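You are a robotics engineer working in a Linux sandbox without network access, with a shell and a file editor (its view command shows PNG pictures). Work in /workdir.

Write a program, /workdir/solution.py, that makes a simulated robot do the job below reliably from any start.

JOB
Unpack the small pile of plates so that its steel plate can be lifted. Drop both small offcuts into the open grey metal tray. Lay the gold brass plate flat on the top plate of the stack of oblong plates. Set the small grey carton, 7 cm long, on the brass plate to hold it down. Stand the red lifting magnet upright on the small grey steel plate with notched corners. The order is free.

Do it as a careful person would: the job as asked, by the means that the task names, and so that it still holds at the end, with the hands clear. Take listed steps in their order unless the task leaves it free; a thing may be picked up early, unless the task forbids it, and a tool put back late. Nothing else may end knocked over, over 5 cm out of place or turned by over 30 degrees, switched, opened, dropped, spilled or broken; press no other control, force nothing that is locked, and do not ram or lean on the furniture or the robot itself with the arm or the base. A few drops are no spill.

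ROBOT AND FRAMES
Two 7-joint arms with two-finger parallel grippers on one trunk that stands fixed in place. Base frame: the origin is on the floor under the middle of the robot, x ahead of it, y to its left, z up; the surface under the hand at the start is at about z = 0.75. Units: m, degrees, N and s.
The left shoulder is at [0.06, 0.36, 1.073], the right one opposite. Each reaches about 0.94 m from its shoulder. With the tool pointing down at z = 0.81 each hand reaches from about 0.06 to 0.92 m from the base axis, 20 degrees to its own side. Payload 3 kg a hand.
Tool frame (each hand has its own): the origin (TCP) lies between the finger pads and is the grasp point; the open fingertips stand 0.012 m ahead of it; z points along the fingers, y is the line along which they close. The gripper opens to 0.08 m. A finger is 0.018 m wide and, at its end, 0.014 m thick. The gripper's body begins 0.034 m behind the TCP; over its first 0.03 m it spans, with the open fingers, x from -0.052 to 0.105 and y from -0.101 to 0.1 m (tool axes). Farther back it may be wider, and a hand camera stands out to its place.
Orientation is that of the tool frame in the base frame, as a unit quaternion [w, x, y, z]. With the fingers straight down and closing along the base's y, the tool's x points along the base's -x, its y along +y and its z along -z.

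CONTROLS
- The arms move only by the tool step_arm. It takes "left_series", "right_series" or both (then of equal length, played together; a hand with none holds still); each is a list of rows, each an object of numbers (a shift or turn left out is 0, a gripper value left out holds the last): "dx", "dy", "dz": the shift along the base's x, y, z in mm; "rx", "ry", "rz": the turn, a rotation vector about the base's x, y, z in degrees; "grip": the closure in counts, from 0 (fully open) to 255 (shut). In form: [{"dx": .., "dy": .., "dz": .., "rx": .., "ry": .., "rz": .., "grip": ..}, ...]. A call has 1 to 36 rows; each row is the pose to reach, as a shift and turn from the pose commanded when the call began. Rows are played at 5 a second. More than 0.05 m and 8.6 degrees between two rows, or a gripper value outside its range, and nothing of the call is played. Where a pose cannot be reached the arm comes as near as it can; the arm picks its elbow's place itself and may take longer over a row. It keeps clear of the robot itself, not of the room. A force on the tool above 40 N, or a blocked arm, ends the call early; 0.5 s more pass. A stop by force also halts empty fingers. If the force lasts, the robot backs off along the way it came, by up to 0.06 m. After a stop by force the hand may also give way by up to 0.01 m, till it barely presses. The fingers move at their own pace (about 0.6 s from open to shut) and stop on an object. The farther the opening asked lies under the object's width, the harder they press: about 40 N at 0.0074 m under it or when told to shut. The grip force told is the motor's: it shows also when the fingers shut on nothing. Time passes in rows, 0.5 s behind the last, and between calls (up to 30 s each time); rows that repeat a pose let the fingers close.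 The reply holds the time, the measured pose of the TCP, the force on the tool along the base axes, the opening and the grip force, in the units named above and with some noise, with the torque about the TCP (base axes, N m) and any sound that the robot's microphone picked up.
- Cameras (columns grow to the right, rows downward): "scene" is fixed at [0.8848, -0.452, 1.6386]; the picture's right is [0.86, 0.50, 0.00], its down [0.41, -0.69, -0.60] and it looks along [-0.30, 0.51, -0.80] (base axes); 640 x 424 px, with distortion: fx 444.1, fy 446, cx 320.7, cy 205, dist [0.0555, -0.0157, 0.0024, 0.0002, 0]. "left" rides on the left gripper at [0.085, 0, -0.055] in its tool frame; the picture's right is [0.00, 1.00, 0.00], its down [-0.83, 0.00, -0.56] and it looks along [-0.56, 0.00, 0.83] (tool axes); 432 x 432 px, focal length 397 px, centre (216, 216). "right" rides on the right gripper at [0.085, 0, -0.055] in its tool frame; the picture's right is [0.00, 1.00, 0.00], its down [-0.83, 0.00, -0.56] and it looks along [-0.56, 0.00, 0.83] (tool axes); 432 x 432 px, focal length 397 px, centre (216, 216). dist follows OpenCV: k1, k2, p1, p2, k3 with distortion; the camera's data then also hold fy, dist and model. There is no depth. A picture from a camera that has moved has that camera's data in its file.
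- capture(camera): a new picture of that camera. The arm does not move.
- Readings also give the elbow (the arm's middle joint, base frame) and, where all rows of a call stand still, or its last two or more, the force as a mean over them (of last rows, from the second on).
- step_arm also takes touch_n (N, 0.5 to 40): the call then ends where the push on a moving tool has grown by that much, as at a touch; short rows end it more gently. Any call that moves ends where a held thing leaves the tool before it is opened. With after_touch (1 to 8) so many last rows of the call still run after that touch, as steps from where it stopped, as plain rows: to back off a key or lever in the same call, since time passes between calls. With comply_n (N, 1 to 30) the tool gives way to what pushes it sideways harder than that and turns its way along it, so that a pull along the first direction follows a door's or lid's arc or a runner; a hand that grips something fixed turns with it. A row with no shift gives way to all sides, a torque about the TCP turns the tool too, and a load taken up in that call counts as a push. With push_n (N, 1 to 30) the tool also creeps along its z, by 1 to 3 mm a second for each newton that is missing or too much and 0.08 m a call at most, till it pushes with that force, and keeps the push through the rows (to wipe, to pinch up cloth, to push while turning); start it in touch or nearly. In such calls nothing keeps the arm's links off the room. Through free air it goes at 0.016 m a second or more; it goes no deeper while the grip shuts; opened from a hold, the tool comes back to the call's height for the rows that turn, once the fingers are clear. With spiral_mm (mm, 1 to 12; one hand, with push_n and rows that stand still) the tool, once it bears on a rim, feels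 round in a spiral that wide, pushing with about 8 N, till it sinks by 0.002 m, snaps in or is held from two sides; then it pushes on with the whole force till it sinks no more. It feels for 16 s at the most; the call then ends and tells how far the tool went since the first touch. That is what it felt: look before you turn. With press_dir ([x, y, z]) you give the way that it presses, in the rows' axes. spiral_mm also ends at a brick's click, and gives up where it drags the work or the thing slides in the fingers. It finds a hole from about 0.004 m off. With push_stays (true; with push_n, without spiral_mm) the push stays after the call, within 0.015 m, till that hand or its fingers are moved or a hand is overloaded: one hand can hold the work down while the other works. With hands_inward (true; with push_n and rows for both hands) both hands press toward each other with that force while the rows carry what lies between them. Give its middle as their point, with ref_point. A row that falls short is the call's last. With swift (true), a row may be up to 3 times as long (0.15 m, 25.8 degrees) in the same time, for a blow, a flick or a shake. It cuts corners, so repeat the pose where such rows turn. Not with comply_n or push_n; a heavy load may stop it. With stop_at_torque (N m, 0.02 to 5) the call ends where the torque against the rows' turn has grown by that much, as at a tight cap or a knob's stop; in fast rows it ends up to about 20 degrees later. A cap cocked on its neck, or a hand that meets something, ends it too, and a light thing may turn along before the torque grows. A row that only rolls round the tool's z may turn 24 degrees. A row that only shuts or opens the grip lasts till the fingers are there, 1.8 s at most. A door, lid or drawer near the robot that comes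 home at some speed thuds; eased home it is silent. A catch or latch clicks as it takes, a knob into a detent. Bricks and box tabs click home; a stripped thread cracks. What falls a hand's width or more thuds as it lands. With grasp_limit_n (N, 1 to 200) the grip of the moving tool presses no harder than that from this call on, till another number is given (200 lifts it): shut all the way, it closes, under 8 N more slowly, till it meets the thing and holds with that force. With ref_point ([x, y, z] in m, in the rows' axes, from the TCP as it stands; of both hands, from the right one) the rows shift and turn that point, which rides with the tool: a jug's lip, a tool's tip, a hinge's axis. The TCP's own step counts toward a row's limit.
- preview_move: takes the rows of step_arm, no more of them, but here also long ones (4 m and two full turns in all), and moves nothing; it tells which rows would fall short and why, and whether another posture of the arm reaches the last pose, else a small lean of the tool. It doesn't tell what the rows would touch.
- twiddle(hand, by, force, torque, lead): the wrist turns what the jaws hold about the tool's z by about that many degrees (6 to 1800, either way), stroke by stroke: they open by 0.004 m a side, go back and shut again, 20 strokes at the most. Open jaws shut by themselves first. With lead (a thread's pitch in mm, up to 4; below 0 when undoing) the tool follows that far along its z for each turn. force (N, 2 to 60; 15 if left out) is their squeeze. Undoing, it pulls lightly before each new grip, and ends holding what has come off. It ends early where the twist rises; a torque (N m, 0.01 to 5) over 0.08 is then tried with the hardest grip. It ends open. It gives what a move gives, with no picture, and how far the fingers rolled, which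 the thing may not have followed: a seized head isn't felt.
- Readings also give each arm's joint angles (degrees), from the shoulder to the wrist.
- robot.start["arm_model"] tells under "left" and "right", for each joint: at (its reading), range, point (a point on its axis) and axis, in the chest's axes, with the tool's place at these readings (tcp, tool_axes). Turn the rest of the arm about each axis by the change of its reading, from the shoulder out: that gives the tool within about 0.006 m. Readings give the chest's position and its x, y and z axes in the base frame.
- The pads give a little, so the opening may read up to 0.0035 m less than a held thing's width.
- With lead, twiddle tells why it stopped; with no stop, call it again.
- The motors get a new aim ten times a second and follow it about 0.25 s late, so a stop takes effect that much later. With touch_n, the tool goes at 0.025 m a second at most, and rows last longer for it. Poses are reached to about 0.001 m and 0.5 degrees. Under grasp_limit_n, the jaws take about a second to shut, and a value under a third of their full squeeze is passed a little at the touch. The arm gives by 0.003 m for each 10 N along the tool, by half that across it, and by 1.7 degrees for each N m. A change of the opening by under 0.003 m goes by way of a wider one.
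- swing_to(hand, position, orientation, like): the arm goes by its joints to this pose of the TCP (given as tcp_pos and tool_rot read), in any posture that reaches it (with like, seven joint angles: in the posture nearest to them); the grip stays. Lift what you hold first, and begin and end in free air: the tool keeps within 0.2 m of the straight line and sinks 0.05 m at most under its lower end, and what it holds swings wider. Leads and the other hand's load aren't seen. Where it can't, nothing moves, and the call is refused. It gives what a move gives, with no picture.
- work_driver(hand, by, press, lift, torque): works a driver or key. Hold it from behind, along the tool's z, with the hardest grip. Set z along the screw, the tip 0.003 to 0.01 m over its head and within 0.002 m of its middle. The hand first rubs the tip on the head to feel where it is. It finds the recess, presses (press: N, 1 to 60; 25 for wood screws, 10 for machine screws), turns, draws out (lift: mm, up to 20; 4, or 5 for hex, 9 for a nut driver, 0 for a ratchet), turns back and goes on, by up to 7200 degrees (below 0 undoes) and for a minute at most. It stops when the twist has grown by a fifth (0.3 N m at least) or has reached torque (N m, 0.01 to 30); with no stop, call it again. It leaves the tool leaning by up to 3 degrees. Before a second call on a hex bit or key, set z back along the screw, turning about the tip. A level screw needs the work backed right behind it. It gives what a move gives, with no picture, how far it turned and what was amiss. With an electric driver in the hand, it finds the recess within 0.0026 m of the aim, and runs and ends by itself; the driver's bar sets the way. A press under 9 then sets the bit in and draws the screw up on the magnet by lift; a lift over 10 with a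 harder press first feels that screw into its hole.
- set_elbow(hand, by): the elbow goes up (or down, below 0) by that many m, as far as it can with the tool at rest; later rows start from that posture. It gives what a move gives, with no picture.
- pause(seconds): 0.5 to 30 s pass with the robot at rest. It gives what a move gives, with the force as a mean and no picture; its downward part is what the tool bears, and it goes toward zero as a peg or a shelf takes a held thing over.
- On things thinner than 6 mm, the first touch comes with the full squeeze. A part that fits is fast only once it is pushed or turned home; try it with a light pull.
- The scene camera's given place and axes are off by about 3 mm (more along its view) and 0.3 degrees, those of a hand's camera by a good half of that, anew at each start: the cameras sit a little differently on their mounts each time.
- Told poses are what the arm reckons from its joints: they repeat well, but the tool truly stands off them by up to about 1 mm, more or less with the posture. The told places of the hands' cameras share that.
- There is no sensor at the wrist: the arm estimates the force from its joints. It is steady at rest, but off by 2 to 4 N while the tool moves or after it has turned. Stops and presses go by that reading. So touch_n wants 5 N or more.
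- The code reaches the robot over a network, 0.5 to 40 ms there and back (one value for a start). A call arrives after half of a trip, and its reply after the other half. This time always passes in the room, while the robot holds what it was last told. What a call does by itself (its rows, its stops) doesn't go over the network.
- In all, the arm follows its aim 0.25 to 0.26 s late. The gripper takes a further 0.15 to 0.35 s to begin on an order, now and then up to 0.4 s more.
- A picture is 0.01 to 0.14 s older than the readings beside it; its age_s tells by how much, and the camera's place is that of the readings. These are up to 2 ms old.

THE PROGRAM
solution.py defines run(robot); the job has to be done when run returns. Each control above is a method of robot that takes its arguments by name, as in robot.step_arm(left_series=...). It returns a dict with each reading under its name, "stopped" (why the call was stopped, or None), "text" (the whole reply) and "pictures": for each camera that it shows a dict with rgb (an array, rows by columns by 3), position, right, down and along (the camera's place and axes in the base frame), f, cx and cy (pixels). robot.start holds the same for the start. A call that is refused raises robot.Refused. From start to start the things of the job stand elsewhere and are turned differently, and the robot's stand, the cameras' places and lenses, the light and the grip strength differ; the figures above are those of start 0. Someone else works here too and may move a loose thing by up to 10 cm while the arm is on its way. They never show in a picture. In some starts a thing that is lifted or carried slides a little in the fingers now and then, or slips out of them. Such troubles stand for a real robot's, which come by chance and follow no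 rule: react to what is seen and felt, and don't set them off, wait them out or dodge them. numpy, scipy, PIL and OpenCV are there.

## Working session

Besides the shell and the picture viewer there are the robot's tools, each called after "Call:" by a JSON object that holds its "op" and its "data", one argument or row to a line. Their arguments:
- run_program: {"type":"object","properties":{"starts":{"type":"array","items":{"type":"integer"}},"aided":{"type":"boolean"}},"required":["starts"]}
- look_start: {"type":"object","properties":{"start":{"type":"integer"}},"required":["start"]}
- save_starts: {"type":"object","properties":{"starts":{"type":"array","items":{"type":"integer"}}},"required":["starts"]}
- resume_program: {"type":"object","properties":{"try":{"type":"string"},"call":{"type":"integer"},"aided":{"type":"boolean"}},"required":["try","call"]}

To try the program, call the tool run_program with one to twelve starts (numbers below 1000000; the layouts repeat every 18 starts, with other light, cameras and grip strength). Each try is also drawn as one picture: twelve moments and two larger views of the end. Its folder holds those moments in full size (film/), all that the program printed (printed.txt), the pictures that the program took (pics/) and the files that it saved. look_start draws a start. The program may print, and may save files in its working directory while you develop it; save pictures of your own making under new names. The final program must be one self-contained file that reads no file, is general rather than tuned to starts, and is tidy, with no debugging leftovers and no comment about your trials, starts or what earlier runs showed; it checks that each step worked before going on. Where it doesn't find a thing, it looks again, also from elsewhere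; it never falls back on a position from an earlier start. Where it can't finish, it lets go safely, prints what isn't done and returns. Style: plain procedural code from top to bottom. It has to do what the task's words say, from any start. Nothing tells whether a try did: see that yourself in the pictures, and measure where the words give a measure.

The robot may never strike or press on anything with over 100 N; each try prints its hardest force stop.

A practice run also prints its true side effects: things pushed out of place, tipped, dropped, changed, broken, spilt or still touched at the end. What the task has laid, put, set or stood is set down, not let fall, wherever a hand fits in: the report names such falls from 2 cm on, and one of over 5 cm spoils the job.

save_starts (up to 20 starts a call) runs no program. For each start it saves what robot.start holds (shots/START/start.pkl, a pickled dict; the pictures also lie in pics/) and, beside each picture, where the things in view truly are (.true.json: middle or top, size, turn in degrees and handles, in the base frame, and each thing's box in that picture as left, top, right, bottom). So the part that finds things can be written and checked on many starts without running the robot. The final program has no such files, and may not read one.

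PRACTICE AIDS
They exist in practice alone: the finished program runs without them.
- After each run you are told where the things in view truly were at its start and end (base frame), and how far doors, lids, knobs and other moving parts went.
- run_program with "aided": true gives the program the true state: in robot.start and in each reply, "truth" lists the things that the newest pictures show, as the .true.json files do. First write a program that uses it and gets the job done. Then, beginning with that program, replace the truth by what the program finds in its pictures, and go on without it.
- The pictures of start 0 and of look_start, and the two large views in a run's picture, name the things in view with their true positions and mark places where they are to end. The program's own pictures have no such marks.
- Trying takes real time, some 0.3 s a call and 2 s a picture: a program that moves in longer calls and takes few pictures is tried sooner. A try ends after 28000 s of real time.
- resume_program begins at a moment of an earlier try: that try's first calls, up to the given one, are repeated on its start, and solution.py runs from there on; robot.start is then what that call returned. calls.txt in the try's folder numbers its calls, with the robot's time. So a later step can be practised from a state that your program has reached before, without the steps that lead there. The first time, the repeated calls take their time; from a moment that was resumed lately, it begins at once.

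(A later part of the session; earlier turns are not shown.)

```bash
cd /workdir; wc dev/prog.py; cat dev/prog.py | head -420
```

```text
  630  4028 31394 dev/prog.py
"""Unpacks the pile of plates.

The offcuts go into the tray, the brass plate onto the stack, the carton onto the brass plate and
the magnet onto the steel plate. Things are found by their outlines and colours in the pictures of
the hand cameras. A thing is a dict of kind, at (the middle of its foot), yaw and score; a pose of
a hand is [x, y, z, yaw, lean, roll], with all angles 0 for fingers straight down. Units: m, degrees.
"""
import cv2
import numpy as np
from scipy.spatial.transform import Rotation

# ---------------------------------------------------------------- the robot

SHOULDER = {'left': np.array([0.06, 0.36]), 'right': np.array([0.06, -0.36])}
REST = {'left': np.array([0.55, 0.5, 1.12, 0, 0, 0]), 'right': np.array([0.45, -0.55, 1.12, 0, 0, 0])}
REST_JOINTS = {'left': [-3, -9, -13, 121, -2, 68, -14], 'right': [-13, -22, -11, 134, -5, 68, -22]}
FINGERS_DOWN = Rotation.from_euler('y', 180, degrees=True)
CAMERA = np.array([0.085, 0, -0.055])
CAMERA_AXES = np.array([[0, 1, 0], [-0.827, 0, -0.562], [-0.562, 0, 0.827]])
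WRIST, WRIST_REACH = np.array([0, 0, -0.207]), 0.77
HAND_POINTS = np.array(
    [[x, y, z] for x in np.linspace(-0.052, 0.105, 5) for y in np.linspace(-0.101, 0.101, 7) for z in (-0.034, -0.1)]
    + [[x, y, 0.012] for x in (-0.01, 0.01) for y in (-0.05, 0, 0.05)]
    + [[0.09 * np.cos(a), 0.09 * np.sin(a), -0.135] for a in np.radians(range(0, 360, 30))])
RAISE = np.array([0, 0, 1.0, 0, 0, 0])

# ---------------------------------------------------------------- the things

TABLE = 0.75
TRAY_FLOOR, STACK_TOP, STEEL_TOP, PILE_TOP = TABLE + np.array([0.004, 0.027, 0.136, 0.181])
GRIP_BAR = np.array([0, 0.0295, 0.125])  # the middle of the magnet's handle, from its foot
TOE = np.array([0, -0.0245, 0])  # the edge of its foot that is lowest when it hangs
HANG = 16.5  # its tilt when it hangs by the handle
LOOKOUTS = np.array([[0.73, 0.5, TABLE], [0.73, 0.24, TABLE], [0.47, 0.19, TABLE], [0.75, -0.15, STEEL_TOP],
                     [0.46, -0.01, TABLE], [0.46, -0.2, TABLE], [0.46, -0.4, TABLE], [0.68, -0.4, TABLE],
                     [0.5, -0.6, TABLE], [0.66, 0.04, TABLE]])
RED, GOLD, TAN, DARK, SHOWN = 2, 3, 4, 5, 6  # layers of a picture


def outline(length, width, height, notch=0.0, shift=0.0):
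    """The edges (height, u0, v0, u1, v1) of a rectangle, with notched corners if asked."""
    a, b = length / 2, width / 2
    edges = []
    for s in (-1, 1):
        edges.append((height, notch - a, s * b + shift, a - notch, s * b + shift))
        edges.append((height, s * a, notch - b + shift, s * a, b - notch + shift))
        for t in (-1, 1) if notch else ():
            u, v = s * (a - notch), t * (b - notch)
            edges += [(height, u, v, s * a, v), (height, u, v, u, t * b)]
    return edges


# bulk: the room that it takes; levels: what it may rest on; patches: (layer, weight, height, u0, v0, u1, v1);
# cell, step, period: the grid of places and yaws that is searched; sure: the least score of a true match;
# grip, grip_turn, opening, hover: where, how and from how far above it is grasped.
KINDS = {
    'offcut': dict(bulk=(0.04, 0.034, 0.003), levels=(STACK_TOP, TABLE, TRAY_FLOOR),
                   edges=outline(0.0395, 0.0335, 0.003), patches=[],
                   cell=0.0015, step=7.5, period=180, sure=0.45,
                   grip=(0, 0, 0.012), grip_turn=90, opening=0.06, hover=0.055),
    'brass': dict(bulk=(0.2, 0.14, 0.001), levels=(PILE_TOP, STACK_TOP, TABLE),
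                  edges=outline(0.2, 0.14, 0.001, notch=0.02),
                  patches=[(GOLD, 0.2, 0.001, -0.08, -0.065, 0.08, 0.065)],
                  cell=0.003, step=4, period=180, sure=0.52),
    'steel': dict(bulk=(0.2, 0.16, 0.001), levels=(STEEL_TOP,),
                  edges=outline(0.2, 0.14, 0, notch=0.02), patches=[],
                  cell=0.003, step=4, period=180, sure=0.35),
    'stack': dict(bulk=(0.548, 0.33, 0.027), levels=(TABLE,),
                  edges=outline(0.548, 0.33, 0.027), patches=[],
                  cell=0.005, step=2, period=180, sure=0.4),
    'tray': dict(bulk=(0.16, 0.11, 0.04), levels=(TABLE,),
                 edges=outline(0.158, 0.108, 0.04),
                 patches=[(DARK, 0.2, 0.04, -0.075, s * 0.042, 0.075, s * 0.051) for s in (-1, 1)]
                 + [(DARK, 0.2, 0.04, s * 0.067, -0.05, s * 0.076, 0.05) for s in (-1, 1)]
                 + [(DARK, -0.8, 0.04, -0.11, -0.085, 0.11, 0.085)],
                 cell=0.003, step=5, period=180, sure=0.75),
    'carton': dict(bulk=(0.07, 0.06, 0.045), levels=(STEEL_TOP, STACK_TOP, TABLE, TRAY_FLOOR),
                   edges=outline(0.069, 0.059, 0.045) + outline(0.069, 0.025, 0.045)[::2],
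                   patches=[(TAN, 0.6, 0.045, -0.033, -0.01, 0.033, 0.01)]
                   + [(TAN, -0.3, 0.045, -0.033, s * 0.015, 0.033, s * 0.027) for s in (-1, 1)],
                   cell=0.002, step=6, period=180, sure=0.9,
                   grip=(0, 0, 0.024), grip_turn=180, opening=0.08, hover=0.06),
    'magnet': dict(bulk=(0.1, 0.08, 0.136), levels=(TABLE, STEEL_TOP),
                   edges=[e for e in outline(0.072, 0.047, 0.044) if e[2] < 0]
                   + outline(0.063, 0.0205, GRIP_BAR[2], shift=GRIP_BAR[1])[::2],
                   patches=[(RED, 0.25, 0.044, s * 0.018, -0.021, s * 0.035, 0.012) for s in (-1, 1)]
                   + [(RED, -0.2, 0.05, -0.009, -0.015, 0.009, 0.004), (DARK, 0.15, GRIP_BAR[2], -0.028, 0.021, 0.028, 0.038)],
                   cell=0.0025, step=7.5, period=360, sure=0.95,
                   grip=GRIP_BAR - [0, 0, 0.0155], grip_turn=180, opening=0.06, hover=0.05),
}

now = {}  # the robot's latest readings
things = {}  # the things as last seen
expected = {}  # where to look first for each kind


class Miss(Exception):
    """An attempt went wrong and can be made again."""


class Stuck(Exception):
    """A step cannot be done as things stand."""


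# ---------------------------------------------------------------- geometry

def spin(yaw):
    return Rotation.from_euler('z', yaw, degrees=True).as_matrix()


def wrap(angle, period):
    return (angle + period / 2) % period - period / 2


def apart(a, b):
    return np.hypot(a[0] - b[0], a[1] - b[1])


def bearing(hand, point):
    x, y = point[:2] - SHOULDER[hand]
    return np.degrees(np.arctan2(y, x))


def point_on(thing, offset):
    return thing['at'] + spin(thing['yaw']) @ offset


def over(kind, point, margin=0.0):
    """Whether a point lies above the thing of that kind, at least margin inside its border."""
    if kind not in things:
        return False
    offset = (point - things[kind]['at']) @ spin(things[kind]['yaw'])
    return all(np.abs(offset[:2]) < np.array(KINDS[kind]['bulk'][:2]) / 2 - margin)


def borne(kind, point):
    """Whether there is something for a thing to rest on at this place and height."""
    for support, level in (('stack', STACK_TOP), ('tray', TRAY_FLOOR)):
        if support != kind and over(support, point):
            return point[2] == level
    if point[2] >= STEEL_TOP:
        return kind == 'brass' or over('steel', point)
    return point[2] == TABLE and not over('steel', point, 0.015)


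def rotation(pose):
    return Rotation.from_euler('ZYX', pose[3:] * [1, -1, 1], degrees=True) * FINGERS_DOWN


def pose_for(point, angles, offset=(0, 0, 0)):
    """The pose at which the place offset of the tool frame lies at the point."""
    pose = np.r_[point, angles].astype(float)
    pose[:3] -= rotation(pose).apply(offset)
    return pose


def clearances(pose):
    """How far the hand at this pose is from each known thing, and from the guard before the stack."""
    boxes = [(t['at'], t['yaw'], KINDS[kind]['bulk']) for kind, t in things.items()]
    if 'stack' in things:
        boxes.append((things['stack']['at'] + [-0.49, 0.29, 0], 0, (0.1, 0.6, 0.275)))
    points = pose[:3] + rotation(pose).apply(HAND_POINTS)
    gaps = [1.0]
    for at, yaw, bulk in boxes:
        local = (points - at) @ spin(yaw)
        beyond = np.c_[np.abs(local[:, :2]), local[:, 2]] - np.multiply(bulk, [0.5, 0.5, 1])
        gaps.append(np.min(np.linalg.norm(np.maximum(beyond, 0), axis=1) + np.minimum(beyond.max(1), 0)))
    return np.array(gaps)


def awkwardness(hand, pose):
    """The cost of a pose: nearness to things, a wrist out of reach and, less so, turn and lean."""
    crowding = np.sum(np.maximum(0.025 - clearances(pose), 0) ** 2) / 0.025
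    stretch = apart(pose[:3] + rotation(pose).apply(WRIST), SHOULDER[hand]) - WRIST_REACH
    return crowding + max(stretch, 0) + 1e-5 * abs(pose[3] - bearing(hand, pose)) + 5e-4 * abs(pose[4])


# ---------------------------------------------------------------- seeing

def take_picture(robot, hand):
    """A hand's picture as layers (brightness, hue, colour cues, what the fingers leave free), with its projection."""
    shot = robot.capture(camera=hand)['pictures'][hand]
    lens = np.array([[shot['f'], 0, shot['cx'] - 0.5], [0, shot.get('fy', shot['f']), shot['cy'] - 0.5], [0, 0, 1]])
    rgb = np.asarray(shot['rgb'], np.float32)
    shown = np.ones(rgb.shape[:2], np.float32)
    if 'dist' in shot:
        rgb, shown = (cv2.undistort(a, lens, np.asarray(shot['dist'], float)) for a in (rgb, shown))
    for side in (-1, 1):
        finger = np.array([[x, side * (now[hand + '_finger_gap'] / 2 + y), z] for x in (-0.011, 0.011)
                           for y, z in ((-0.003, 0.014), (0.016, 0.014), (0, -0.02), (0.03, -0.02))])
        pixels = (finger - CAMERA) @ CAMERA_AXES.T @ lens.T
        cv2.fillConvexPoly(shown, cv2.convexHull((pixels[:, :2] / pixels[:, 2:]).astype(np.int32)), 0)
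    if pinches(hand):
        shown[int(shot['cy'] + 0.17 * shot['f']):] = 0
    tone = np.log(rgb + 20)
    r, g, b = np.moveaxis(cv2.GaussianBlur(tone, (0, 0), 0.7), 2, 0)
    cues = [(r - g - 0.7 * np.maximum(g - b, 0) - 0.15) / 0.25, (g - b - 0.2) / 0.2, (r - b + 0.2) / 0.7,
            (np.percentile(g, 70) - g - 0.3) / 0.5]
    layers = np.dstack([tone.mean(2), 0.5 * (r - b), np.clip(np.dstack(cues), 0, 1), shown]).astype(np.float32)
    axes = np.array([shot['right'], shot['down'], shot['along']], float)
    return dict(layers=layers, eye=np.asarray(shot['position'], float), view=lens @ axes, f=shot['f'])


def plan_view(picture, middle, yaw, cell, half):
    """A picture's layers on a level grid; the first two then tell of edges along u and along v."""
    u, v = cell * spin(yaw).T[:2]
    warp = picture['view'] @ np.column_stack([u, v, middle - half * (u + v) - picture['eye']])
    flags = cv2.INTER_LINEAR | cv2.WARP_INVERSE_MAP
    maps = [m for part in picture['parts'] for m in cv2.split(cv2.warpPerspective(part, warp, (2 * half + 1,) * 2, flags=flags))]
    shown = cv2.erode((maps[SHOWN] > 0.99).astype(np.float32), np.ones((5, 5)))
    slope, smooth = np.array([-0.5, 0, 0.5]), np.ones(7) / 7
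    dv, du = (cv2.magnitude(*(cv2.sepFilter2D(m, -1, *kernels) for m in maps[:2])) * shown
              for kernels in ((smooth, slope), (slope, smooth)))
    for k, (across, along, way) in enumerate(((dv, du, 1), (du, dv, -1))):
        clutter = np.maximum(cv2.morphologyEx(across, cv2.MORPH_OPEN, np.ones((7, 1)[::way])), 1.5 * along)
        edge = np.maximum(across - clutter, 0) / (0.008 + cv2.dilate(across, np.ones((5, 1)[::way])))
        maps[k] = 0.3 * edge + 0.7 * cv2.dilate(edge, np.ones((3, 1)[::way]))
    return [m * shown for m in maps]


def box_mean(total, box, cell, pad, n):
    """The mean over a box (u0, v0, u1, v1) about each of n by n cells, from an integral image."""
    u0, u1 = sorted(pad + int(round(u / cell)) for u in box[0::2])
    v0, v1 = sorted(pad + int(round(v / cell)) for v in box[1::2])
    rows = total[v1 + 1:v1 + 1 + n] - total[v0:v0 + n]
    return (rows[:, u1 + 1:u1 + 1 + n] - rows[:, u0:u0 + n]) / ((u1 - u0 + 1) * (v1 - v0 + 1))


def match(pictures, kind, middle, reach, yaws, cell):
    """The matches of a kind on the level of middle, best first. A good one has all its edges and its colours."""
    edges, patches = KINDS[kind]['edges'], KINDS[kind]['patches']
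    features = [(int(e[1] == e[3]), None, *e) for e in edges] + patches
    pad, span = int(np.abs([f[3:] for f in features]).max() / cell) + 4, int(reach / cell)
    n = 2 * span + 1
    blurred = []
    for p in pictures:
        blur = np.clip(0.5 * cell * p['f'] / np.linalg.norm(middle - p['eye']), 0.5, 4)
        blurred.append(dict(p, parts=[cv2.GaussianBlur(p['layers'][..., k:k + 4], (0, 0), blur) for k in (0, 4)]))
    found = []
    for yaw in yaws:
        colour, edge = np.zeros((2, n, n))
        for height in {f[2] for f in features}:
            level = [f for f in features if f[2] == height]
            views = [plan_view(p, middle + [0, 0, height], yaw, cell, span + pad) for p in blurred]
            totals = {k: cv2.integral(sum(v[k] for v in views)) for k in {SHOWN} | {f[0] for f in level}}
            for layer, weight, _, *box in level:
                mean = box_mean(totals[layer], box, cell, pad, n) / np.maximum(box_mean(totals[SHOWN], box, cell, pad, n), 0.7)
                if weight:
                    colour += weight * mean
                else:
                    edge += np.log(mean + 0.03)
        score = colour + np.exp(edge / len(edges))
        peaks = np.argwhere(score >= cv2.dilate(score, np.ones((15, 15))))
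        for v, u in peaks[np.argsort(-score[tuple(peaks.T)])[:6]]:
            found.append(dict(kind=kind, at=middle + spin(yaw) @ [u - span, v - span, 0] * cell, yaw=yaw, score=score[v, u]))
    return sorted(found, key=lambda t: -t['score'])


def detect(pictures, kind, near, reach):
    """The things of a kind that the pictures show within about reach of a point, the surest first."""
    model = KINDS[kind]
    cell, step = model['cell'], model['step']
    found = []
    for level in model['levels']:
        rough = []
        for t in match(pictures, kind, np.r_[near[:2], level], reach, np.arange(0, model['period'], step), cell):
            if len(rough) < 3 and t['score'] > 0.6 * model['sure'] and borne(kind, t['at']):
                if all(apart(t['at'], other['at']) > 0.025 for other in rough):
                    rough.append(t)
        for t in rough:
            found.append(match(pictures, kind, t['at'], 3 * cell, t['yaw'] + np.linspace(-step, step, 11), 0.65 * cell)[0])
    return sorted((t for t in found if t['score'] > model['sure']), key=lambda t: -t['score'])


# ---------------------------------------------------------------- moving

def pose_of(hand):
    w, x, y, z = now[hand + '_tool_rot']
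    angles = (Rotation.from_quat([x, y, z, w]) * FINGERS_DOWN).as_euler('ZYX', degrees=True)
    return np.r_[now[hand + '_tcp_pos'], angles * [1, -1, 1]]


def pinches(hand):
    return now[hand + '_finger_force'] > 5 and now[hand + '_finger_gap'] > 0.0003


def bears_weight(hand):
    return now[hand + '_finger_force'] > 5 and now[hand + '_ft_force'][2] < -4


def set_fingers(robot, hand, gap):
    now.update(robot.step_arm(**{hand + '_series': [{'grip': int(round(255 * (1 - gap / 0.08)))}]}))


def move(robot, hand, goal, speed=0.22, touch=None):
    """Moves a hand straight to a pose; with touch (N), only as far as the first contact."""
    start, loaded = pose_of(hand), pinches(hand)
    way = goal - start
    count = 1 + int(max(5 * np.linalg.norm(way[:3]) / speed, np.abs(way[3:]).sum() / min(8, 80 * speed)))
    for part in np.array_split(np.linspace(start, goal, count + 1)[1:], 1 + count // 22):
        steps = [np.r_[1000 * (p - start)[:3], (rotation(p) * rotation(start).inv()).as_rotvec(degrees=True)] for p in part]
        rows = [dict(zip(('dx', 'dy', 'dz', 'rx', 'ry', 'rz'), map(float, step))) for step in steps]
        now.update(robot.step_arm(**{hand + '_series': rows}, **({'touch_n': touch} if touch else {})))
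        stopped = now['stopped']
        if loaded and not pinches(hand):
            set_fingers(robot, hand, 0)
            if not pinches(hand):
                raise Miss('the load slipped out of the fingers')
        if stopped and (not touch or 'blocked' in stopped):
            raise Miss(stopped)
        if stopped:
            return
        start = part[-1]


def travel(robot, hand, goal, speed=0.22, lowest=TABLE + 0.17):
    """Moves a hand up, across and down to a pose, high enough to clear what is on the way."""
    start = pose_of(hand)
    up, across = start.copy(), goal.copy()
    for height in np.arange(lowest, TABLE + 0.4, 0.02):
        up[2], across[2] = max(start[2], height), max(goal[2], height)
        if min(clearances(p).min() for p in np.linspace(up, across, 20)) > 0.03:
            break
    for last, pose in ((start, up), (up, across), (across, goal)):
        if np.any(np.abs(pose - last) > [0.003, 0.003, 0.003, 1, 1, 1]):
            move(robot, hand, pose, speed)


def rest(robot, hand):
    """Takes an arm out of the way, in a posture from which its shoulder and elbow stay clear of the guard."""
    if apart(pose_of(hand), REST[hand]) > 0.02:
        travel(robot, hand, REST[hand])
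    if np.abs(np.subtract(now[hand + '_joint angles'], REST_JOINTS[hand])).max() > 6:
        now.update(robot.swing_to(hand=hand, position=REST[hand][:3].tolist(), orientation=[0, 0, 1, 0], like=REST_JOINTS[hand]))


def give_way_to(robot, hand):
    rest(robot, 'right' if hand == 'left' else 'left')


def let_go(robot):
    """Sets down what the hands still hold and opens them."""
    for hand in SHOULDER:
        if pinches(hand) or bears_weight(hand):
            pose = pose_of(hand)
            move(robot, hand, pose + RAISE * (TABLE - pose[2]), speed=0.025, touch=6)
        if now[hand + '_finger_force'] > 5:
            set_fingers(robot, hand, min(now[hand + '_finger_gap'] + 0.03, 0.08))


# ---------------------------------------------------------------- finding and grasping

def look_at(robot, point, hand=None, distance=0.42, twist=0):
    """Takes a picture of a point with the given hand's camera if that can reach, else with the nearer one."""
    if hand is None or apart(point, SHOULDER[hand]) > 0.85:
        hand = min(SHOULDER, key=lambda h: apart(point, SHOULDER[h]))
    angles = [bearing(hand, point) + twist, np.interp(apart(point, SHOULDER[hand]), [0.6, 0.82], [-20, 0]), 0]
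    sight = CAMERA_AXES[2] - CAMERA_AXES[1] * (0.17 if pinches(hand) else 0)
    for extra in np.arange(0, 0.2, 0.03):
        pose = pose_for(point, angles, CAMERA + (distance + extra) * sight)
        if clearances(pose).min() > 0.035:
            break
    give_way_to(robot, hand)
    travel(robot, hand, pose)
    if not pinches(hand) and now[hand + '_finger_gap'] < 0.075:
        set_fingers(robot, hand, 0.08)
    return take_picture(robot, hand)


def note(thing, picture):
    things[thing['kind']], expected[thing['kind']] = dict(thing, picture=picture), thing['at']
    return things[thing['kind']]


def find(robot, kind, hand=None, wanted=lambda thing: True, closest=0.34):
    """Looks for a thing where it is expected, then all over the table, then again from other sides."""
    place = expected[kind]
    views = [(place, closest), (place, 0.44)] + [(point, 0.42) for point in sorted(LOOKOUTS, key=lambda p: apart(p, place))]
    for twist in (0, 35):
        for point, distance in views:
            picture = look_at(robot, point, hand, distance, twist)
            for thing in filter(wanted, detect([picture], kind, point, 0.5 * distance)):
                return note(thing, picture)
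    raise Stuck('the %s is not to be seen' % kind)


def find_squarely(robot, kind, hand=None):
    """Finds a thing, and looks once more if the camera was not pointed at it."""
    aim = expected[kind]
    thing = find(robot, kind, hand)
    return thing if apart(aim, thing['at']) < 0.03 else find(robot, kind, hand)


def close_in(robot, hand, thing, bound_for=None):
    """Brings the open hand just above a thing and looks again. Returns the thing and the pose that grasps it."""
    kind, model = thing['kind'], KINDS[thing['kind']]
    del things[kind]
    grip = point_on(thing, model['grip'])
    places = [grip] if bound_for is None else [grip, bound_for + model['grip']]
    ahead = np.mean([bearing(hand, place) for place in places])
    turns = wrap(thing['yaw'] + np.arange(0, 360, model['grip_turn']) - ahead, 360)
    leans = (0,) if kind == 'magnet' else (0, 10, -10, 20, -20)
    angles = min(([ahead + turn, lean, 0] for turn in turns if abs(turn) <= 100 for lean in leans),
                 key=lambda angles: sum(awkwardness(hand, pose_for(place, angles)) for place in places))
    things[kind] = thing
    give_way_to(robot, hand)
    set_fingers(robot, hand, model['opening'])
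    travel(robot, hand, pose_for(grip, angles, [0, 0, model['hover']]))
    seen = detect([take_picture(robot, hand)], kind, thing['at'], 0.02)
    turn = wrap(seen[0]['yaw'] - thing['yaw'], model['grip_turn']) if seen else 0
    if not seen or abs(turn) > 15:
        raise Miss('the %s is no longer as it was seen' % kind)
    angles[0] += turn
    grip = point_on(seen[0], model['grip'])
    move(robot, hand, pose_for(grip, angles, [0, 0, model['hover'] - 0.005]))
    return seen[0], pose_for(grip, angles)


def pinch(robot, hand, kind, narrowest, widest):
    """Shuts the fingers on a thing and checks by their gap that they have it."""
```

```bash
cd /workdir; cat dev/prog.py | sed -n 421,900p
```

```text
    set_fingers(robot, hand, 0)
    if not (pinches(hand) and narrowest < now[hand + '_finger_gap'] < widest):
        set_fingers(robot, hand, KINDS[kind]['opening'])
        raise Miss('the fingers did not get the %s' % kind)
    del things[kind]


# ---------------------------------------------------------------- the steps
# Each looks first and returns True if it finds its work done; otherwise it does the next piece of it.

def survey(robot):
    """Looks over the table until the stack, the pile, the magnet and the tray are found."""
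    pictures = []
    for twist in (0, 35):
        for point in LOOKOUTS:
            pictures.append(look_at(robot, point, twist=twist))
            if 'stack' not in things and len(pictures) > 2:
                for stack in detect(pictures, 'stack', LOOKOUTS[1], 0.3)[:1]:
                    note(stack, pictures[-1])
            for kind in ('brass', 'tray', 'magnet'):
                if kind not in things:
                    for thing in detect(pictures[-1:], kind, point, 0.22)[:1]:
                        note(thing, pictures[-1])
            missing = [kind for kind in ('stack', 'brass', 'tray', 'magnet') if kind not in things]
            if not missing:
                expected['offcut'] = things['stack']['at'] + [0, -0.1, 0]
                expected['steel'] = expected['carton'] = np.r_[things['brass']['at'][:2], STEEL_TOP]
                things['steel'] = dict(at=expected['steel'], yaw=things['brass']['yaw'] + 90)
                return True
    raise Stuck('not to be seen: ' + ', '.join(missing))


def offcuts_in(tray):
    return [t for t in detect([tray['picture']], 'offcut', tray['at'], 0.08) if over('tray', t['at'])]


def drop_offcuts(robot):
    """Takes an offcut to the tray with the left hand."""
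    if len(offcuts_in(find_squarely(robot, 'tray', 'left'))) >= 2:
        return True
    offcut = find(robot, 'offcut', 'left', lambda thing: not over('tray', thing['at']), closest=0.4)
    offcut, grasp = close_in(robot, 'left', offcut)
    move(robot, 'left', grasp + RAISE * 0.01, speed=0.1)
    move(robot, 'left', grasp - RAISE * 0.01, speed=0.01, touch=6)
    pinch(robot, 'left', 'offcut', 0.027, 0.046)

    tray = find(robot, 'tray', 'left', closest=0.28)
    ends = [point_on(tray, [u, 0, 0.042]) for u in (-0.028, 0.028)]
    for other in offcuts_in(tray)[:1]:
        ends = [max(ends, key=lambda end: apart(end, other['at']))]
    drop = min((pose_for(end, [bearing('left', end) + turn, lean, 0]) for end in ends
                for turn in range(-90, 91, 15) for lean in (0, 15)), key=lambda pose: awkwardness('left', pose))
    travel(robot, 'left', drop + RAISE * 0.025)
    move(robot, 'left', drop, speed=0.025, touch=8)
    set_fingers(robot, 'left', 0.052)
    return False


def lay_brass(robot):
    """Takes the brass plate by its edge from the side, carries it level and tips it onto the stack."""
    brass, stack = find_squarely(robot, 'brass'), things['stack']
    corners = [point_on(brass, [u, v, 0]) for u in (-0.09, 0.09) for v in (-0.06, 0.06)]
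    if brass['at'][2] == STACK_TOP and all(over('stack', corner) for corner in corners):
        return True
    if brass['at'][2] != PILE_TOP:
        raise Stuck('the brass plate lies where the fingers cannot get under it')

    yaw = wrap(brass['yaw'], 180)
    out = np.r_[spin(yaw)[:, 1], 0, 0, 0]
    grasp = pose_for(brass['at'], [yaw, 0, -80]) + out * 0.063 + RAISE * 0.001
    rest(robot, 'right')
    rest(robot, 'left')
    set_fingers(robot, 'left', 0.024)
    travel(robot, 'left', grasp + out * 0.1 + RAISE * 0.08, lowest=grasp[2] + 0.08)
    move(robot, 'left', grasp + out * 0.04)
    move(robot, 'left', grasp, speed=0.025, touch=8)
    if apart(pose_of('left'), grasp) < 0.006:
        set_fingers(robot, 'left', 0)
    if not pinches('left'):
        move(robot, 'left', grasp + out * 0.08)
        raise Miss('the fingers did not get the brass plate')
    move(robot, 'left', pose_for(grasp[:3], [yaw, 0, -93]) + out * 0.016 + RAISE * 0.03, speed=0.05)

    yaw = wrap(stack['yaw'] + 90, 180)
    out = np.r_[spin(yaw)[:, 1], 0, 0, 0]
    expected['brass'] = np.r_[stack['at'][:2], STACK_TOP]
    far_edge = expected['brass'] - out[:3] * 0.06
    move(robot, 'left', pose_for(far_edge, [yaw, 0, -93]) + out * 0.033 + RAISE * 0.13, speed=0.2)
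    for tilt, short in ((18, 0.07), (33, 0)):
        pose = pose_for(far_edge, [yaw, 0, tilt - 90], [0, 0, 0.133]) - out * short
        pose[2] += max(0, STACK_TOP + 0.015 - pose[2] - rotation(pose).apply(HAND_POINTS)[:, 2].min())
        move(robot, 'left', pose, speed=0.08)
    move(robot, 'left', pose_for(far_edge, [yaw, 0, 36 - 90], [0, 0, 0.133]) - RAISE * 0.002, speed=0.02, touch=6)

    # The near edge rides down on the lower finger, which is drawn out last.
    for gap in (0.01, 0.04, 0.08):
        set_fingers(robot, 'left', gap)
    for tilt, slope in ((45, np.radians(14)), (55, np.radians(9))):
        near_edge = far_edge + 0.14 * (out * np.cos(slope) + RAISE * np.sin(slope))[:3]
        pose = pose_for(near_edge, [yaw, 0, tilt - 90], [0, 0.04, 0])
        move(robot, 'left', pose, speed=0.04)
    move(robot, 'left', pose + out * 0.03, speed=0.03)
    move(robot, 'left', pose + out * 0.03 + RAISE * 0.15)
    return False


def set_carton(robot):
    """Sets the carton on the brass plate; out of the left hand's reach, the right one first puts it on the stack's corner."""
    if things['brass']['at'][2] != STACK_TOP:
        raise Stuck('the brass plate is not on the stack')
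    carton = find(robot, 'carton')
    if over('brass', carton['at'], 0.04):
        return True
    if carton['at'][2] < STEEL_TOP and apart(carton['at'], SHOULDER['left']) < WRIST_REACH:
        hand, goal = 'left', things['brass']['at']
    else:
        corners = [point_on(things['stack'], [u, v, STACK_TOP - TABLE]) for u in (-0.215, 0.215) for v in (-0.115, 0.115)]
        hand, goal = 'right', min(corners, key=lambda corner: apart(corner, SHOULDER['right']))
    carton, grasp = close_in(robot, hand, carton, goal)
    move(robot, hand, grasp, speed=0.025, touch=8)
    if pose_of(hand)[2] > grasp[2] + 0.008:
        raise Miss('the fingers met something beside the carton')
    pinch(robot, hand, 'carton', 0.053, 0.066)
    place = grasp + np.r_[goal - carton['at'], 0, 0, 0]
    travel(robot, hand, place + RAISE * 0.025, speed=0.12, lowest=max(grasp[2], place[2]) + 0.04)
    move(robot, hand, place - RAISE * 0.01, speed=0.015, touch=6)
    set_fingers(robot, hand, 0.08)
    move(robot, hand, place + RAISE * 0.07, speed=0.1)
    things['carton'], expected['carton'] = dict(carton, at=goal), goal
    return False


def hook_pose(magnet, yaw, tilt):
    """The pose of the fingers under the handle while the magnet is tipped that far onto its toe."""
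    bar = TOE + Rotation.from_euler('x', tilt, degrees=True).apply(GRIP_BAR - TOE)
    return pose_for(point_on(magnet, bar), [yaw, 0, 0], [0, 0, -0.0185])


def stand_magnet(robot):
    """Carries the magnet to the steel plate, hanging from the right hand's fingers shut under its handle."""
    if things['brass']['at'][2] == PILE_TOP or expected['carton'][2] == STEEL_TOP:
        raise Stuck('the steel plate is still covered')
    magnet = find(robot, 'magnet', 'right')
    if magnet['at'][2] == STEEL_TOP and over('steel', magnet['at'], 0.05):
        return True
    steel = find(robot, 'steel', 'right')
    magnet, grasp = close_in(robot, 'right', magnet)
    move(robot, 'right', grasp, speed=0.025, touch=8)
    if pose_of('right')[2] > grasp[2] + 0.003:
        raise Miss('the fingers met something beside the handle')
    set_fingers(robot, 'right', 0)
    for tilt in (HANG / 2, HANG):
        move(robot, 'right', hook_pose(magnet, grasp[3], tilt) + RAISE * 0.002, speed=0.05)
    move(robot, 'right', hook_pose(magnet, grasp[3], HANG) + RAISE * 0.02, speed=0.05)
    if not bears_weight('right'):
        raise Miss('the fingers did not get the magnet')
    del things['magnet']

    yaw = wrap(steel['yaw'], 90)
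    placed = dict(magnet, at=steel['at'], yaw=magnet['yaw'] + yaw - grasp[3])
    above = hook_pose(placed, yaw, HANG) + RAISE * 0.035
    travel(robot, 'right', above, speed=0.08, lowest=above[2])
    move(robot, 'right', above - RAISE * 0.037, speed=0.025, touch=20)
    for tilt in (HANG / 2, 0):
        move(robot, 'right', hook_pose(placed, yaw, tilt) - RAISE * 0.002, speed=0.04)
    set_fingers(robot, 'right', KINDS['magnet']['opening'])
    move(robot, 'right', hook_pose(placed, yaw, 0) + RAISE * 0.06, speed=0.1)
    things['magnet'], expected['magnet'] = placed, placed['at']
    return False


def accomplish(robot, step):
    """Repeats a step until it finds its work done. Returns None, or what stands in the way."""
    trouble = 'it did not come right'
    for _ in range(10):
        try:
            let_go(robot)
            joints = now['left_joint angles']
            if abs(joints[0] - joints[2]) > 28:
                rest(robot, 'left')
            if step(robot):
                return None
        except (Miss, robot.Refused) as error:
            trouble = str(error)
            print('Trying again:', trouble)
        except Stuck as error:
            return str(error)
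    return trouble


def stand_back(robot):
    for hand in SHOULDER:
        rest(robot, hand)
    return True


def run(robot):
    now.update(robot.start)
    things.clear()
    expected.clear()
    job = {'offcuts into the tray': drop_offcuts, 'brass plate onto the stack': lay_brass,
           'carton onto the brass plate': set_carton, 'magnet onto the steel plate': stand_magnet}
    troubles = dict.fromkeys(job, accomplish(robot, survey))
    if not any(troubles.values()):
        # The second round checks that everything still holds, and mends what does not.
        for _ in range(2):
            troubles = {name: accomplish(robot, step) for name, step in job.items()}
    troubles['hands clear'] = accomplish(robot, stand_back)
    for name, trouble in troubles.items():
        print('Not done: %s (%s)' % (name, trouble) if trouble else 'Done: %s' % name)
```

```bash
cd /workdir/dev; cat tl.py; cat common.py; cat shim.py shim2.py; cat ed.py; python3 tl.py 008_start22 15 60 offcut | cut -c1-260
```

```text
"""timeline: tl.py run a b [name]"""
from common import *
import sys
raw=pickle.load(open(f'/workdir/runs/{sys.argv[1]}/log.pkl','rb')); L=log(sys.argv[1])
def P(r,h):
    p,R=tpose(r,h); a=Ro.from_matrix(R@np.diag([-1,1,-1])).as_euler('ZYX',degrees=True)*[1,-1,1]
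    return '%s %.3f %.3f %.3f | %d %d %d'%(h[0],*p,*np.round(a))
for i in range(int(sys.argv[2]),min(len(L),int(sys.argv[3])+1)):
    e=L[i]; r=e['rep']; kw=e['kw']; h=kw.get('camera') or kw.get('hand') or ('left' if 'left_series' in kw else 'right')
    st='/'.join(s.split(':')[0][:9] for s in e['stack'][:3])
    if e['name']=='capture':
        print(i,'CAP',h,*['%s:%s'%(k,['%.3f %.3f %.3f y%.0f s%.2f'%(*t['at'],t['yaw'],t['score']) for t in ts]) for k,_,ts in e.get('det',[])],*(['T%s y%s tilt%s'%(t['centre'],t['yaw'],t['tilt']) for t in things(r) if sys.argv[4] in t['name']] if len(sys.argv)>4 else []))
    else: print(i,'%.0f'%r['clock'],st,P(r,h),'F',*r[h+'_ft_force'],'g%.1f'%(1000*r[h+'_finger_gap']),'J',*np.round(r[h+'_joint angles'][:4]).astype(int),(r['stopped'] or '')[28:70])
import json,pickle,numpy as np,cv2
def load(s): return pickle.load(open(f'/workdir/shots/{s}/start.pkl','rb'))
def truth(s): return json.load(open(f'/workdir/shots/{s}/pics/000_scene.true.json'))['things']
def get(tr,name): 
    r=[t for t in tr if t['name']==name]
    return sorted(r,key=lambda t:-t['centre'][2])
def project(c,P):
    P=np.asarray(P,float); d=P-np.asarray(c['position'])
    z=d@np.asarray(c['along']); x=d@np.asarray(c['right'])/z; y=d@np.asarray(c['down'])/z
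    k1,k2,p1,p2,k3=c.get('dist',np.zeros(5))
    r=x*x+y*y; g=1+r*(k1+r*(k2+r*k3))
    u=x*g+2*p1*x*y+p2*(r+2*x*x); v=y*g+p1*(r+2*y*y)+2*p2*x*y
    return np.stack([c['cx']+c['f']*u,c['cy']+c.get('fy',c['f'])*v],-1)
def ray(c,uv):
    K=np.array([[c['f'],0,c['cx']],[0,c.get('fy',c['f']),c['cy']],[0,0,1]])
    x,y=cv2.undistortPoints(np.array([[uv]],float),K,np.asarray(c.get('dist',np.zeros(5)),float))[0,0]
    d=np.asarray(c['along'])+x*np.asarray(c['right'])+y*np.asarray(c['down'])
    return np.asarray(c['position'],float),d/np.linalg.norm(d)
def tri(rays):
    A=sum(np.eye(3)-np.outer(d,d) for p,d in rays); b=sum((np.eye(3)-np.outer(d,d))@p for p,d in rays)
    X=np.linalg.solve(A,b); return X,[round(float(np.linalg.norm(np.cross(X-p,d))),4) for p,d in rays]
def onplane(c,uv,z):
    p,d=ray(c,uv); return p+d*(z-p[2])/d[2]
import glob,os
def pic(path):
    c=json.load(open(path.replace('.png','.json'))); c={k:(np.array(v) if isinstance(v,list) else v) for k,v in c.items()}
    c['rgb']=cv2.imread(path)[:,:,::-1].copy(); return c
def montage(ims,out,cols=4,w=320,labels=None):
    T=[]
    for k,i in enumerate(ims):
        t=np.zeros((w,w,3),np.uint8); s=w/max(i.shape[:2]); r=cv2.resize(i,None,fx=s,fy=s,interpolation=cv2.INTER_AREA if s<1 else cv2.INTER_CUBIC)[:w,:w]
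        t[:r.shape[0],:r.shape[1]]=r
        if labels: cv2.putText(t,str(labels[k]),(3,14),0,.45,(0,0,0),3); cv2.putText(t,str(labels[k]),(3,14),0,.45,(255,255,0),1)
        T.append(t)
    while len(T)%cols: T.append(np.zeros((w,w,3),np.uint8))
    cv2.imwrite(out,np.vstack([np.hstack(T[i:i+cols]) for i in range(0,len(T),cols)])[:,:,::-1])
from scipy.spatial.transform import Rotation as Ro
def log(d):
    L=pickle.load(open(f'/workdir/runs/{d}/log.pkl','rb')); cur={}
    for e in L:
        cur={**cur,**e['rep']}; e['rep']=cur
    return L
def things(rep):
    t=rep.get('truth') or []
    return t['things'] if isinstance(t,dict) else t
def tpose(rep,h):
    w,x,y,z=rep[h+'_tool_rot']; return np.array(rep[h+'_tcp_pos']),Ro.from_quat([x,y,z,w]).as_matrix()
def shots(d):
    """[(call, camera, picture path, log entry)] of a logged run"""
    L=log(d); fs=sorted((f for f in glob.glob(f'/workdir/runs/{d}/pics/*.png') if not os.path.basename(f).startswith('000_')),key=lambda f:int(os.path.basename(f).split('_')[0]))
    caps=[(i,e) for i,e in enumerate(L) if e['name']=='capture']
    assert len(caps)==len(fs),(len(caps),len(fs))
    return [(i,e['kw']['camera'],f,e) for (i,e),f in zip(caps,fs)]


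# ---- development logging ----
import pickle as _pickle
class _Logged:
    def __init__(self, robot):
        self._r = robot; self.start = robot.start; self.Refused = robot.Refused; self.log = []
        self._add('start', {}, robot.start)
    def _add(self, name, kw, rep):
        import sys
        f = sys._getframe(2); st = []
        while f and f.f_code.co_name != 'run':
            st.append('%s:%d' % (f.f_code.co_name, f.f_lineno)); f = f.f_back
        self.log.append(dict(name=name, kw=kw, stack=st, rep={k: v for k, v in rep.items() if k != 'pictures'}, cams=list(rep.get('pictures', {}))))
    def __getattr__(self, name):
        def call(**kw):
            rep = getattr(self._r, name)(**kw); self._add(name, kw, rep); return rep
        return call
_run = run
def run(robot):
    r = _Logged(robot)
    try:
        _run(r)
    finally:
        _pickle.dump(r.log, open('log.pkl', 'wb'))


_detect = detect
_DET = []
def detect(pictures, kind, near, reach):
    sure = KINDS[kind]['sure']
    r = _detect(pictures, kind, near, reach)
    if _CUR: _CUR[0].log[-1].setdefault('det', []).append((kind, reach, [dict(t) for t in r]))
    return r
_CUR = []
_init = _Logged.__init__
def _init2(self, robot):
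    _init(self, robot); _CUR[:] = [self]
_Logged.__init__ = _init2
_print = print
def print(*a):
    _print('[%d t%.0f]' % (len(_CUR[0].log) - 1, now['clock']), *a)
s=open('/workdir/dev/prog.py').read()
def rep(a,b):
    global s
    assert s.count(a)==1,(s.count(a),a)
    s=s.replace(a,b)
def between(a,b,new):
    global s
    i=s.index(a); j=s.index(b,i); s=s[:i]+new+s[j:]
def save():
    open('/workdir/dev/prog.py','w').write(s)
    open('/workdir/solution.py','w').write(s+open('/workdir/dev/shim.py').read()+open('/workdir/dev/shim2.py').read())
    compile(s,'prog','exec')
15 33 move/travel/look_at r 0.419 -0.395 1.076 | -6 -20 0 F 2.0 1.0 0.0 g80.1 J -1 -20 -4 137 
16 CAP right magnet:['0.480 -0.340 0.750 y58 s1.09'] T[0.747, 0.133, 0.778] y-178.0 tilt0 T[0.575, 0.316, 0.778] y-128.0 tilt0
17 35 move/travel/rest r 0.450 -0.551 1.120 | 0 0 0 F 1.8 0.0 0.4 g80.1 J -7 -23 -17 134 
18 39 move/travel/look_at l 0.516 -0.020 0.997 | -40 -17 0 F 1.5 2.0 0.5 g80.1 J 30 22 11 97 
19 CAP left tray:['0.542 -0.046 0.750 y12 s1.02'] offcut:[] T[0.747, 0.133, 0.778] y-178.0 tilt0 T[0.575, 0.316, 0.778] y-128.0 tilt0
20 42 move/travel/look_at l 0.651 0.285 1.052 | -7 -14 0 F 1.2 1.4 1.0 g80.1 J 10 18 -3 95 
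21 CAP left offcut:['0.751 0.130 0.777 y2 s0.79'] T[0.747, 0.133, 0.778] y-178.0 tilt0 T[0.575, 0.316, 0.778] y-128.0 tilt0
22 45 set_finge/close_in/drop_offc l 0.652 0.287 1.052 | -7 -14 0 F 0.7 1.8 1.1 g60.1 J 10 18 -4 95 
23 47 move/travel/close_in l 0.751 0.129 0.920 | 2 0 0 F 1.7 1.3 1.0 g60.1 J 20 41 -1 80 
24 48 move/travel/close_in l 0.751 0.130 0.845 | 2 0 0 F 0.4 1.1 0.4 g60.1 J 19 48 -1 81 
25 CAP left offcut:[] T[0.747, 0.133, 0.778] y-178.0 tilt0 T[0.575, 0.316, 0.778] y-128.0 tilt0
26 49 move/travel/look_at l 0.750 0.130 0.918 | 2 0 0 F 1.2 0.7 0.5 g60.1 J 19 41 -1 81 
27 51 move/travel/look_at l 0.516 -0.024 0.999 | -40 -17 0 F 3.2 0.9 1.2 g60.1 J 30 23 12 96 
28 52 set_finge/look_at/find l 0.515 -0.024 0.999 | -40 -17 0 F 1.9 2.9 0.7 g80.1 J 30 23 12 96 
29 CAP left tray:['0.542 -0.046 0.750 y12 s1.01'] offcut:[] T[0.747, 0.133, 0.778] y-178.0 tilt0 T[0.575, 0.316, 0.778] y-128.0 tilt0
30 54 move/travel/look_at l 0.658 0.161 1.069 | -19 -9 0 F -0.1 1.4 0.2 g80.1 J 16 20 2 90 
31 CAP left offcut:['0.749 0.131 0.777 y3 s0.82'] T[0.747, 0.133, 0.778] y-178.0 tilt0 T[0.575, 0.316, 0.778] y-128.0 tilt0
32 56 set_finge/close_in/drop_offc l 0.658 0.161 1.069 | -19 -9 0 F -0.3 2.5 0.9 g60.1 J 16 20 2 90 
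33 57 move/travel/close_in l 0.749 0.131 0.921 | 3 0 0 F 0.5 0.2 -1.7 g60.1 J 20 41 -3 81 
34 58 move/travel/close_in l 0.750 0.132 0.845 | 3 0 0 F 0.4 2.3 0.9 g60.1 J 20 47 -3 82 
35 CAP left offcut:[] T[0.747, 0.133, 0.778] y-178.0 tilt0 T[0.575, 0.316, 0.778] y-128.0 tilt0
36 59 move/travel/look_at l 0.750 0.132 0.920 | 3 0 0 F 1.4 2.2 -1.8 g60.1 J 20 40 -3 82 
37 62 move/travel/look_at l 0.516 -0.024 0.997 | -40 -17 0 F 2.8 4.1 2.1 g60.1 J 32 23 10 97 
38 62 set_finge/look_at/find l 0.516 -0.024 0.997 | -40 -17 0 F 3.1 2.0 2.4 g80.1 J 32 23 10 96 
39 CAP left tray:['0.540 -0.047 0.750 y13 s1.00'] offcut:[] T[0.747, 0.133, 0.778] y-178.0 tilt0 T[0.575, 0.316, 0.778] y-128.0 tilt0
40 64 move/travel/look_at l 0.656 0.162 1.070 | -18 -9 -1 F 0.6 1.8 -0.7 g80.1 J 17 20 1 90 
41 CAP left offcut:['0.750 0.130 0.777 y2 s0.81'] T[0.747, 0.133, 0.778] y-178.0 tilt0 T[0.575, 0.316, 0.778] y-128.0 tilt0
42 66 set_finge/close_in/drop_offc l 0.656 0.162 1.070 | -18 -9 0 F 2.6 0.3 1.6 g60.1 J 18 20 1 90 
43 68 move/travel/close_in l 0.750 0.129 0.920 | 2 0 0 F -1.0 3.1 -0.6 g60.1 J 20 41 -2 81 
44 69 move/travel/close_in l 0.750 0.131 0.844 | 2 0 0 F -0.8 2.2 1.8 g60.1 J 20 47 -2 82 
45 CAP left offcut:[] T[0.747, 0.133, 0.778] y-178.0 tilt0 T[0.575, 0.316, 0.778] y-128.0 tilt0
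46 70 move/travel/look_at l 0.749 0.131 0.919 | 2 0 0 F 1.1 0.9 -0.5 g60.1 J 20 41 -2 81 
47 72 move/travel/look_at l 0.515 -0.024 0.998 | -40 -17 0 F 3.2 2.7 2.1 g60.1 J 30 23 11 96 
48 73 set_finge/look_at/find l 0.515 -0.025 0.998 | -40 -18 0 F 1.4 2.0 0.9 g80.1 J 30 23 11 96 
49 CAP left tray:['0.541 -0.047 0.750 y13 s0.98'] offcut:[] T[0.747, 0.133, 0.778] y-178.0 tilt0 T[0.575, 0.316, 0.778] y-128.0 tilt0
50 75 move/travel/look_at l 0.656 0.161 1.071 | -19 -8 0 F 1.4 1.1 0.2 g80.1 J 17 20 2 91 
51 CAP left offcut:['0.750 0.132 0.777 y3 s0.83'] T[0.747, 0.133, 0.778] y-178.0 tilt0 T[0.575, 0.316, 0.778] y-128.0 tilt0
52 77 set_finge/close_in/drop_offc l 0.656 0.161 1.070 | -19 -8 0 F -0.3 0.2 0.1 g60.1 J 17 19 2 91 
53 78 move/travel/close_in l 0.749 0.132 0.920 | 3 0 0 F 1.2 2.0 1.6 g60.1 J 21 41 -3 81 
54 79 move/travel/close_in l 0.751 0.132 0.845 | 3 0 0 F 0.9 1.5 -0.4 g60.1 J 20 47 -3 82 
55 CAP left offcut:[] T[0.747, 0.133, 0.778] y-178.0 tilt0 T[0.575, 0.316, 0.778] y-128.0 tilt0
56 80 move/travel/look_at l 0.750 0.132 0.918 | 3 0 0 F 0.9 2.1 0.9 g60.1 J 21 41 -3 81 
57 82 move/travel/look_at l 0.514 -0.024 0.999 | -40 -17 0 F 3.2 2.6 0.5 g60.1 J 32 22 10 96 
58 83 set_finge/look_at/find l 0.514 -0.025 0.999 | -40 -17 0 F 1.7 2.0 1.7 g80.1 J 32 23 10 96 
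59 CAP left tray:['0.542 -0.047 0.750 y12 s0.99'] offcut:[] T[0.747, 0.133, 0.778] y-178.0 tilt0 T[0.575, 0.316, 0.778] y-128.0 tilt0
60 86 move/travel/look_at l 0.657 0.161 1.070 | -18 -9 0 F 2.1 1.7 2.1 g80.1 J 18 20 1 90 
```

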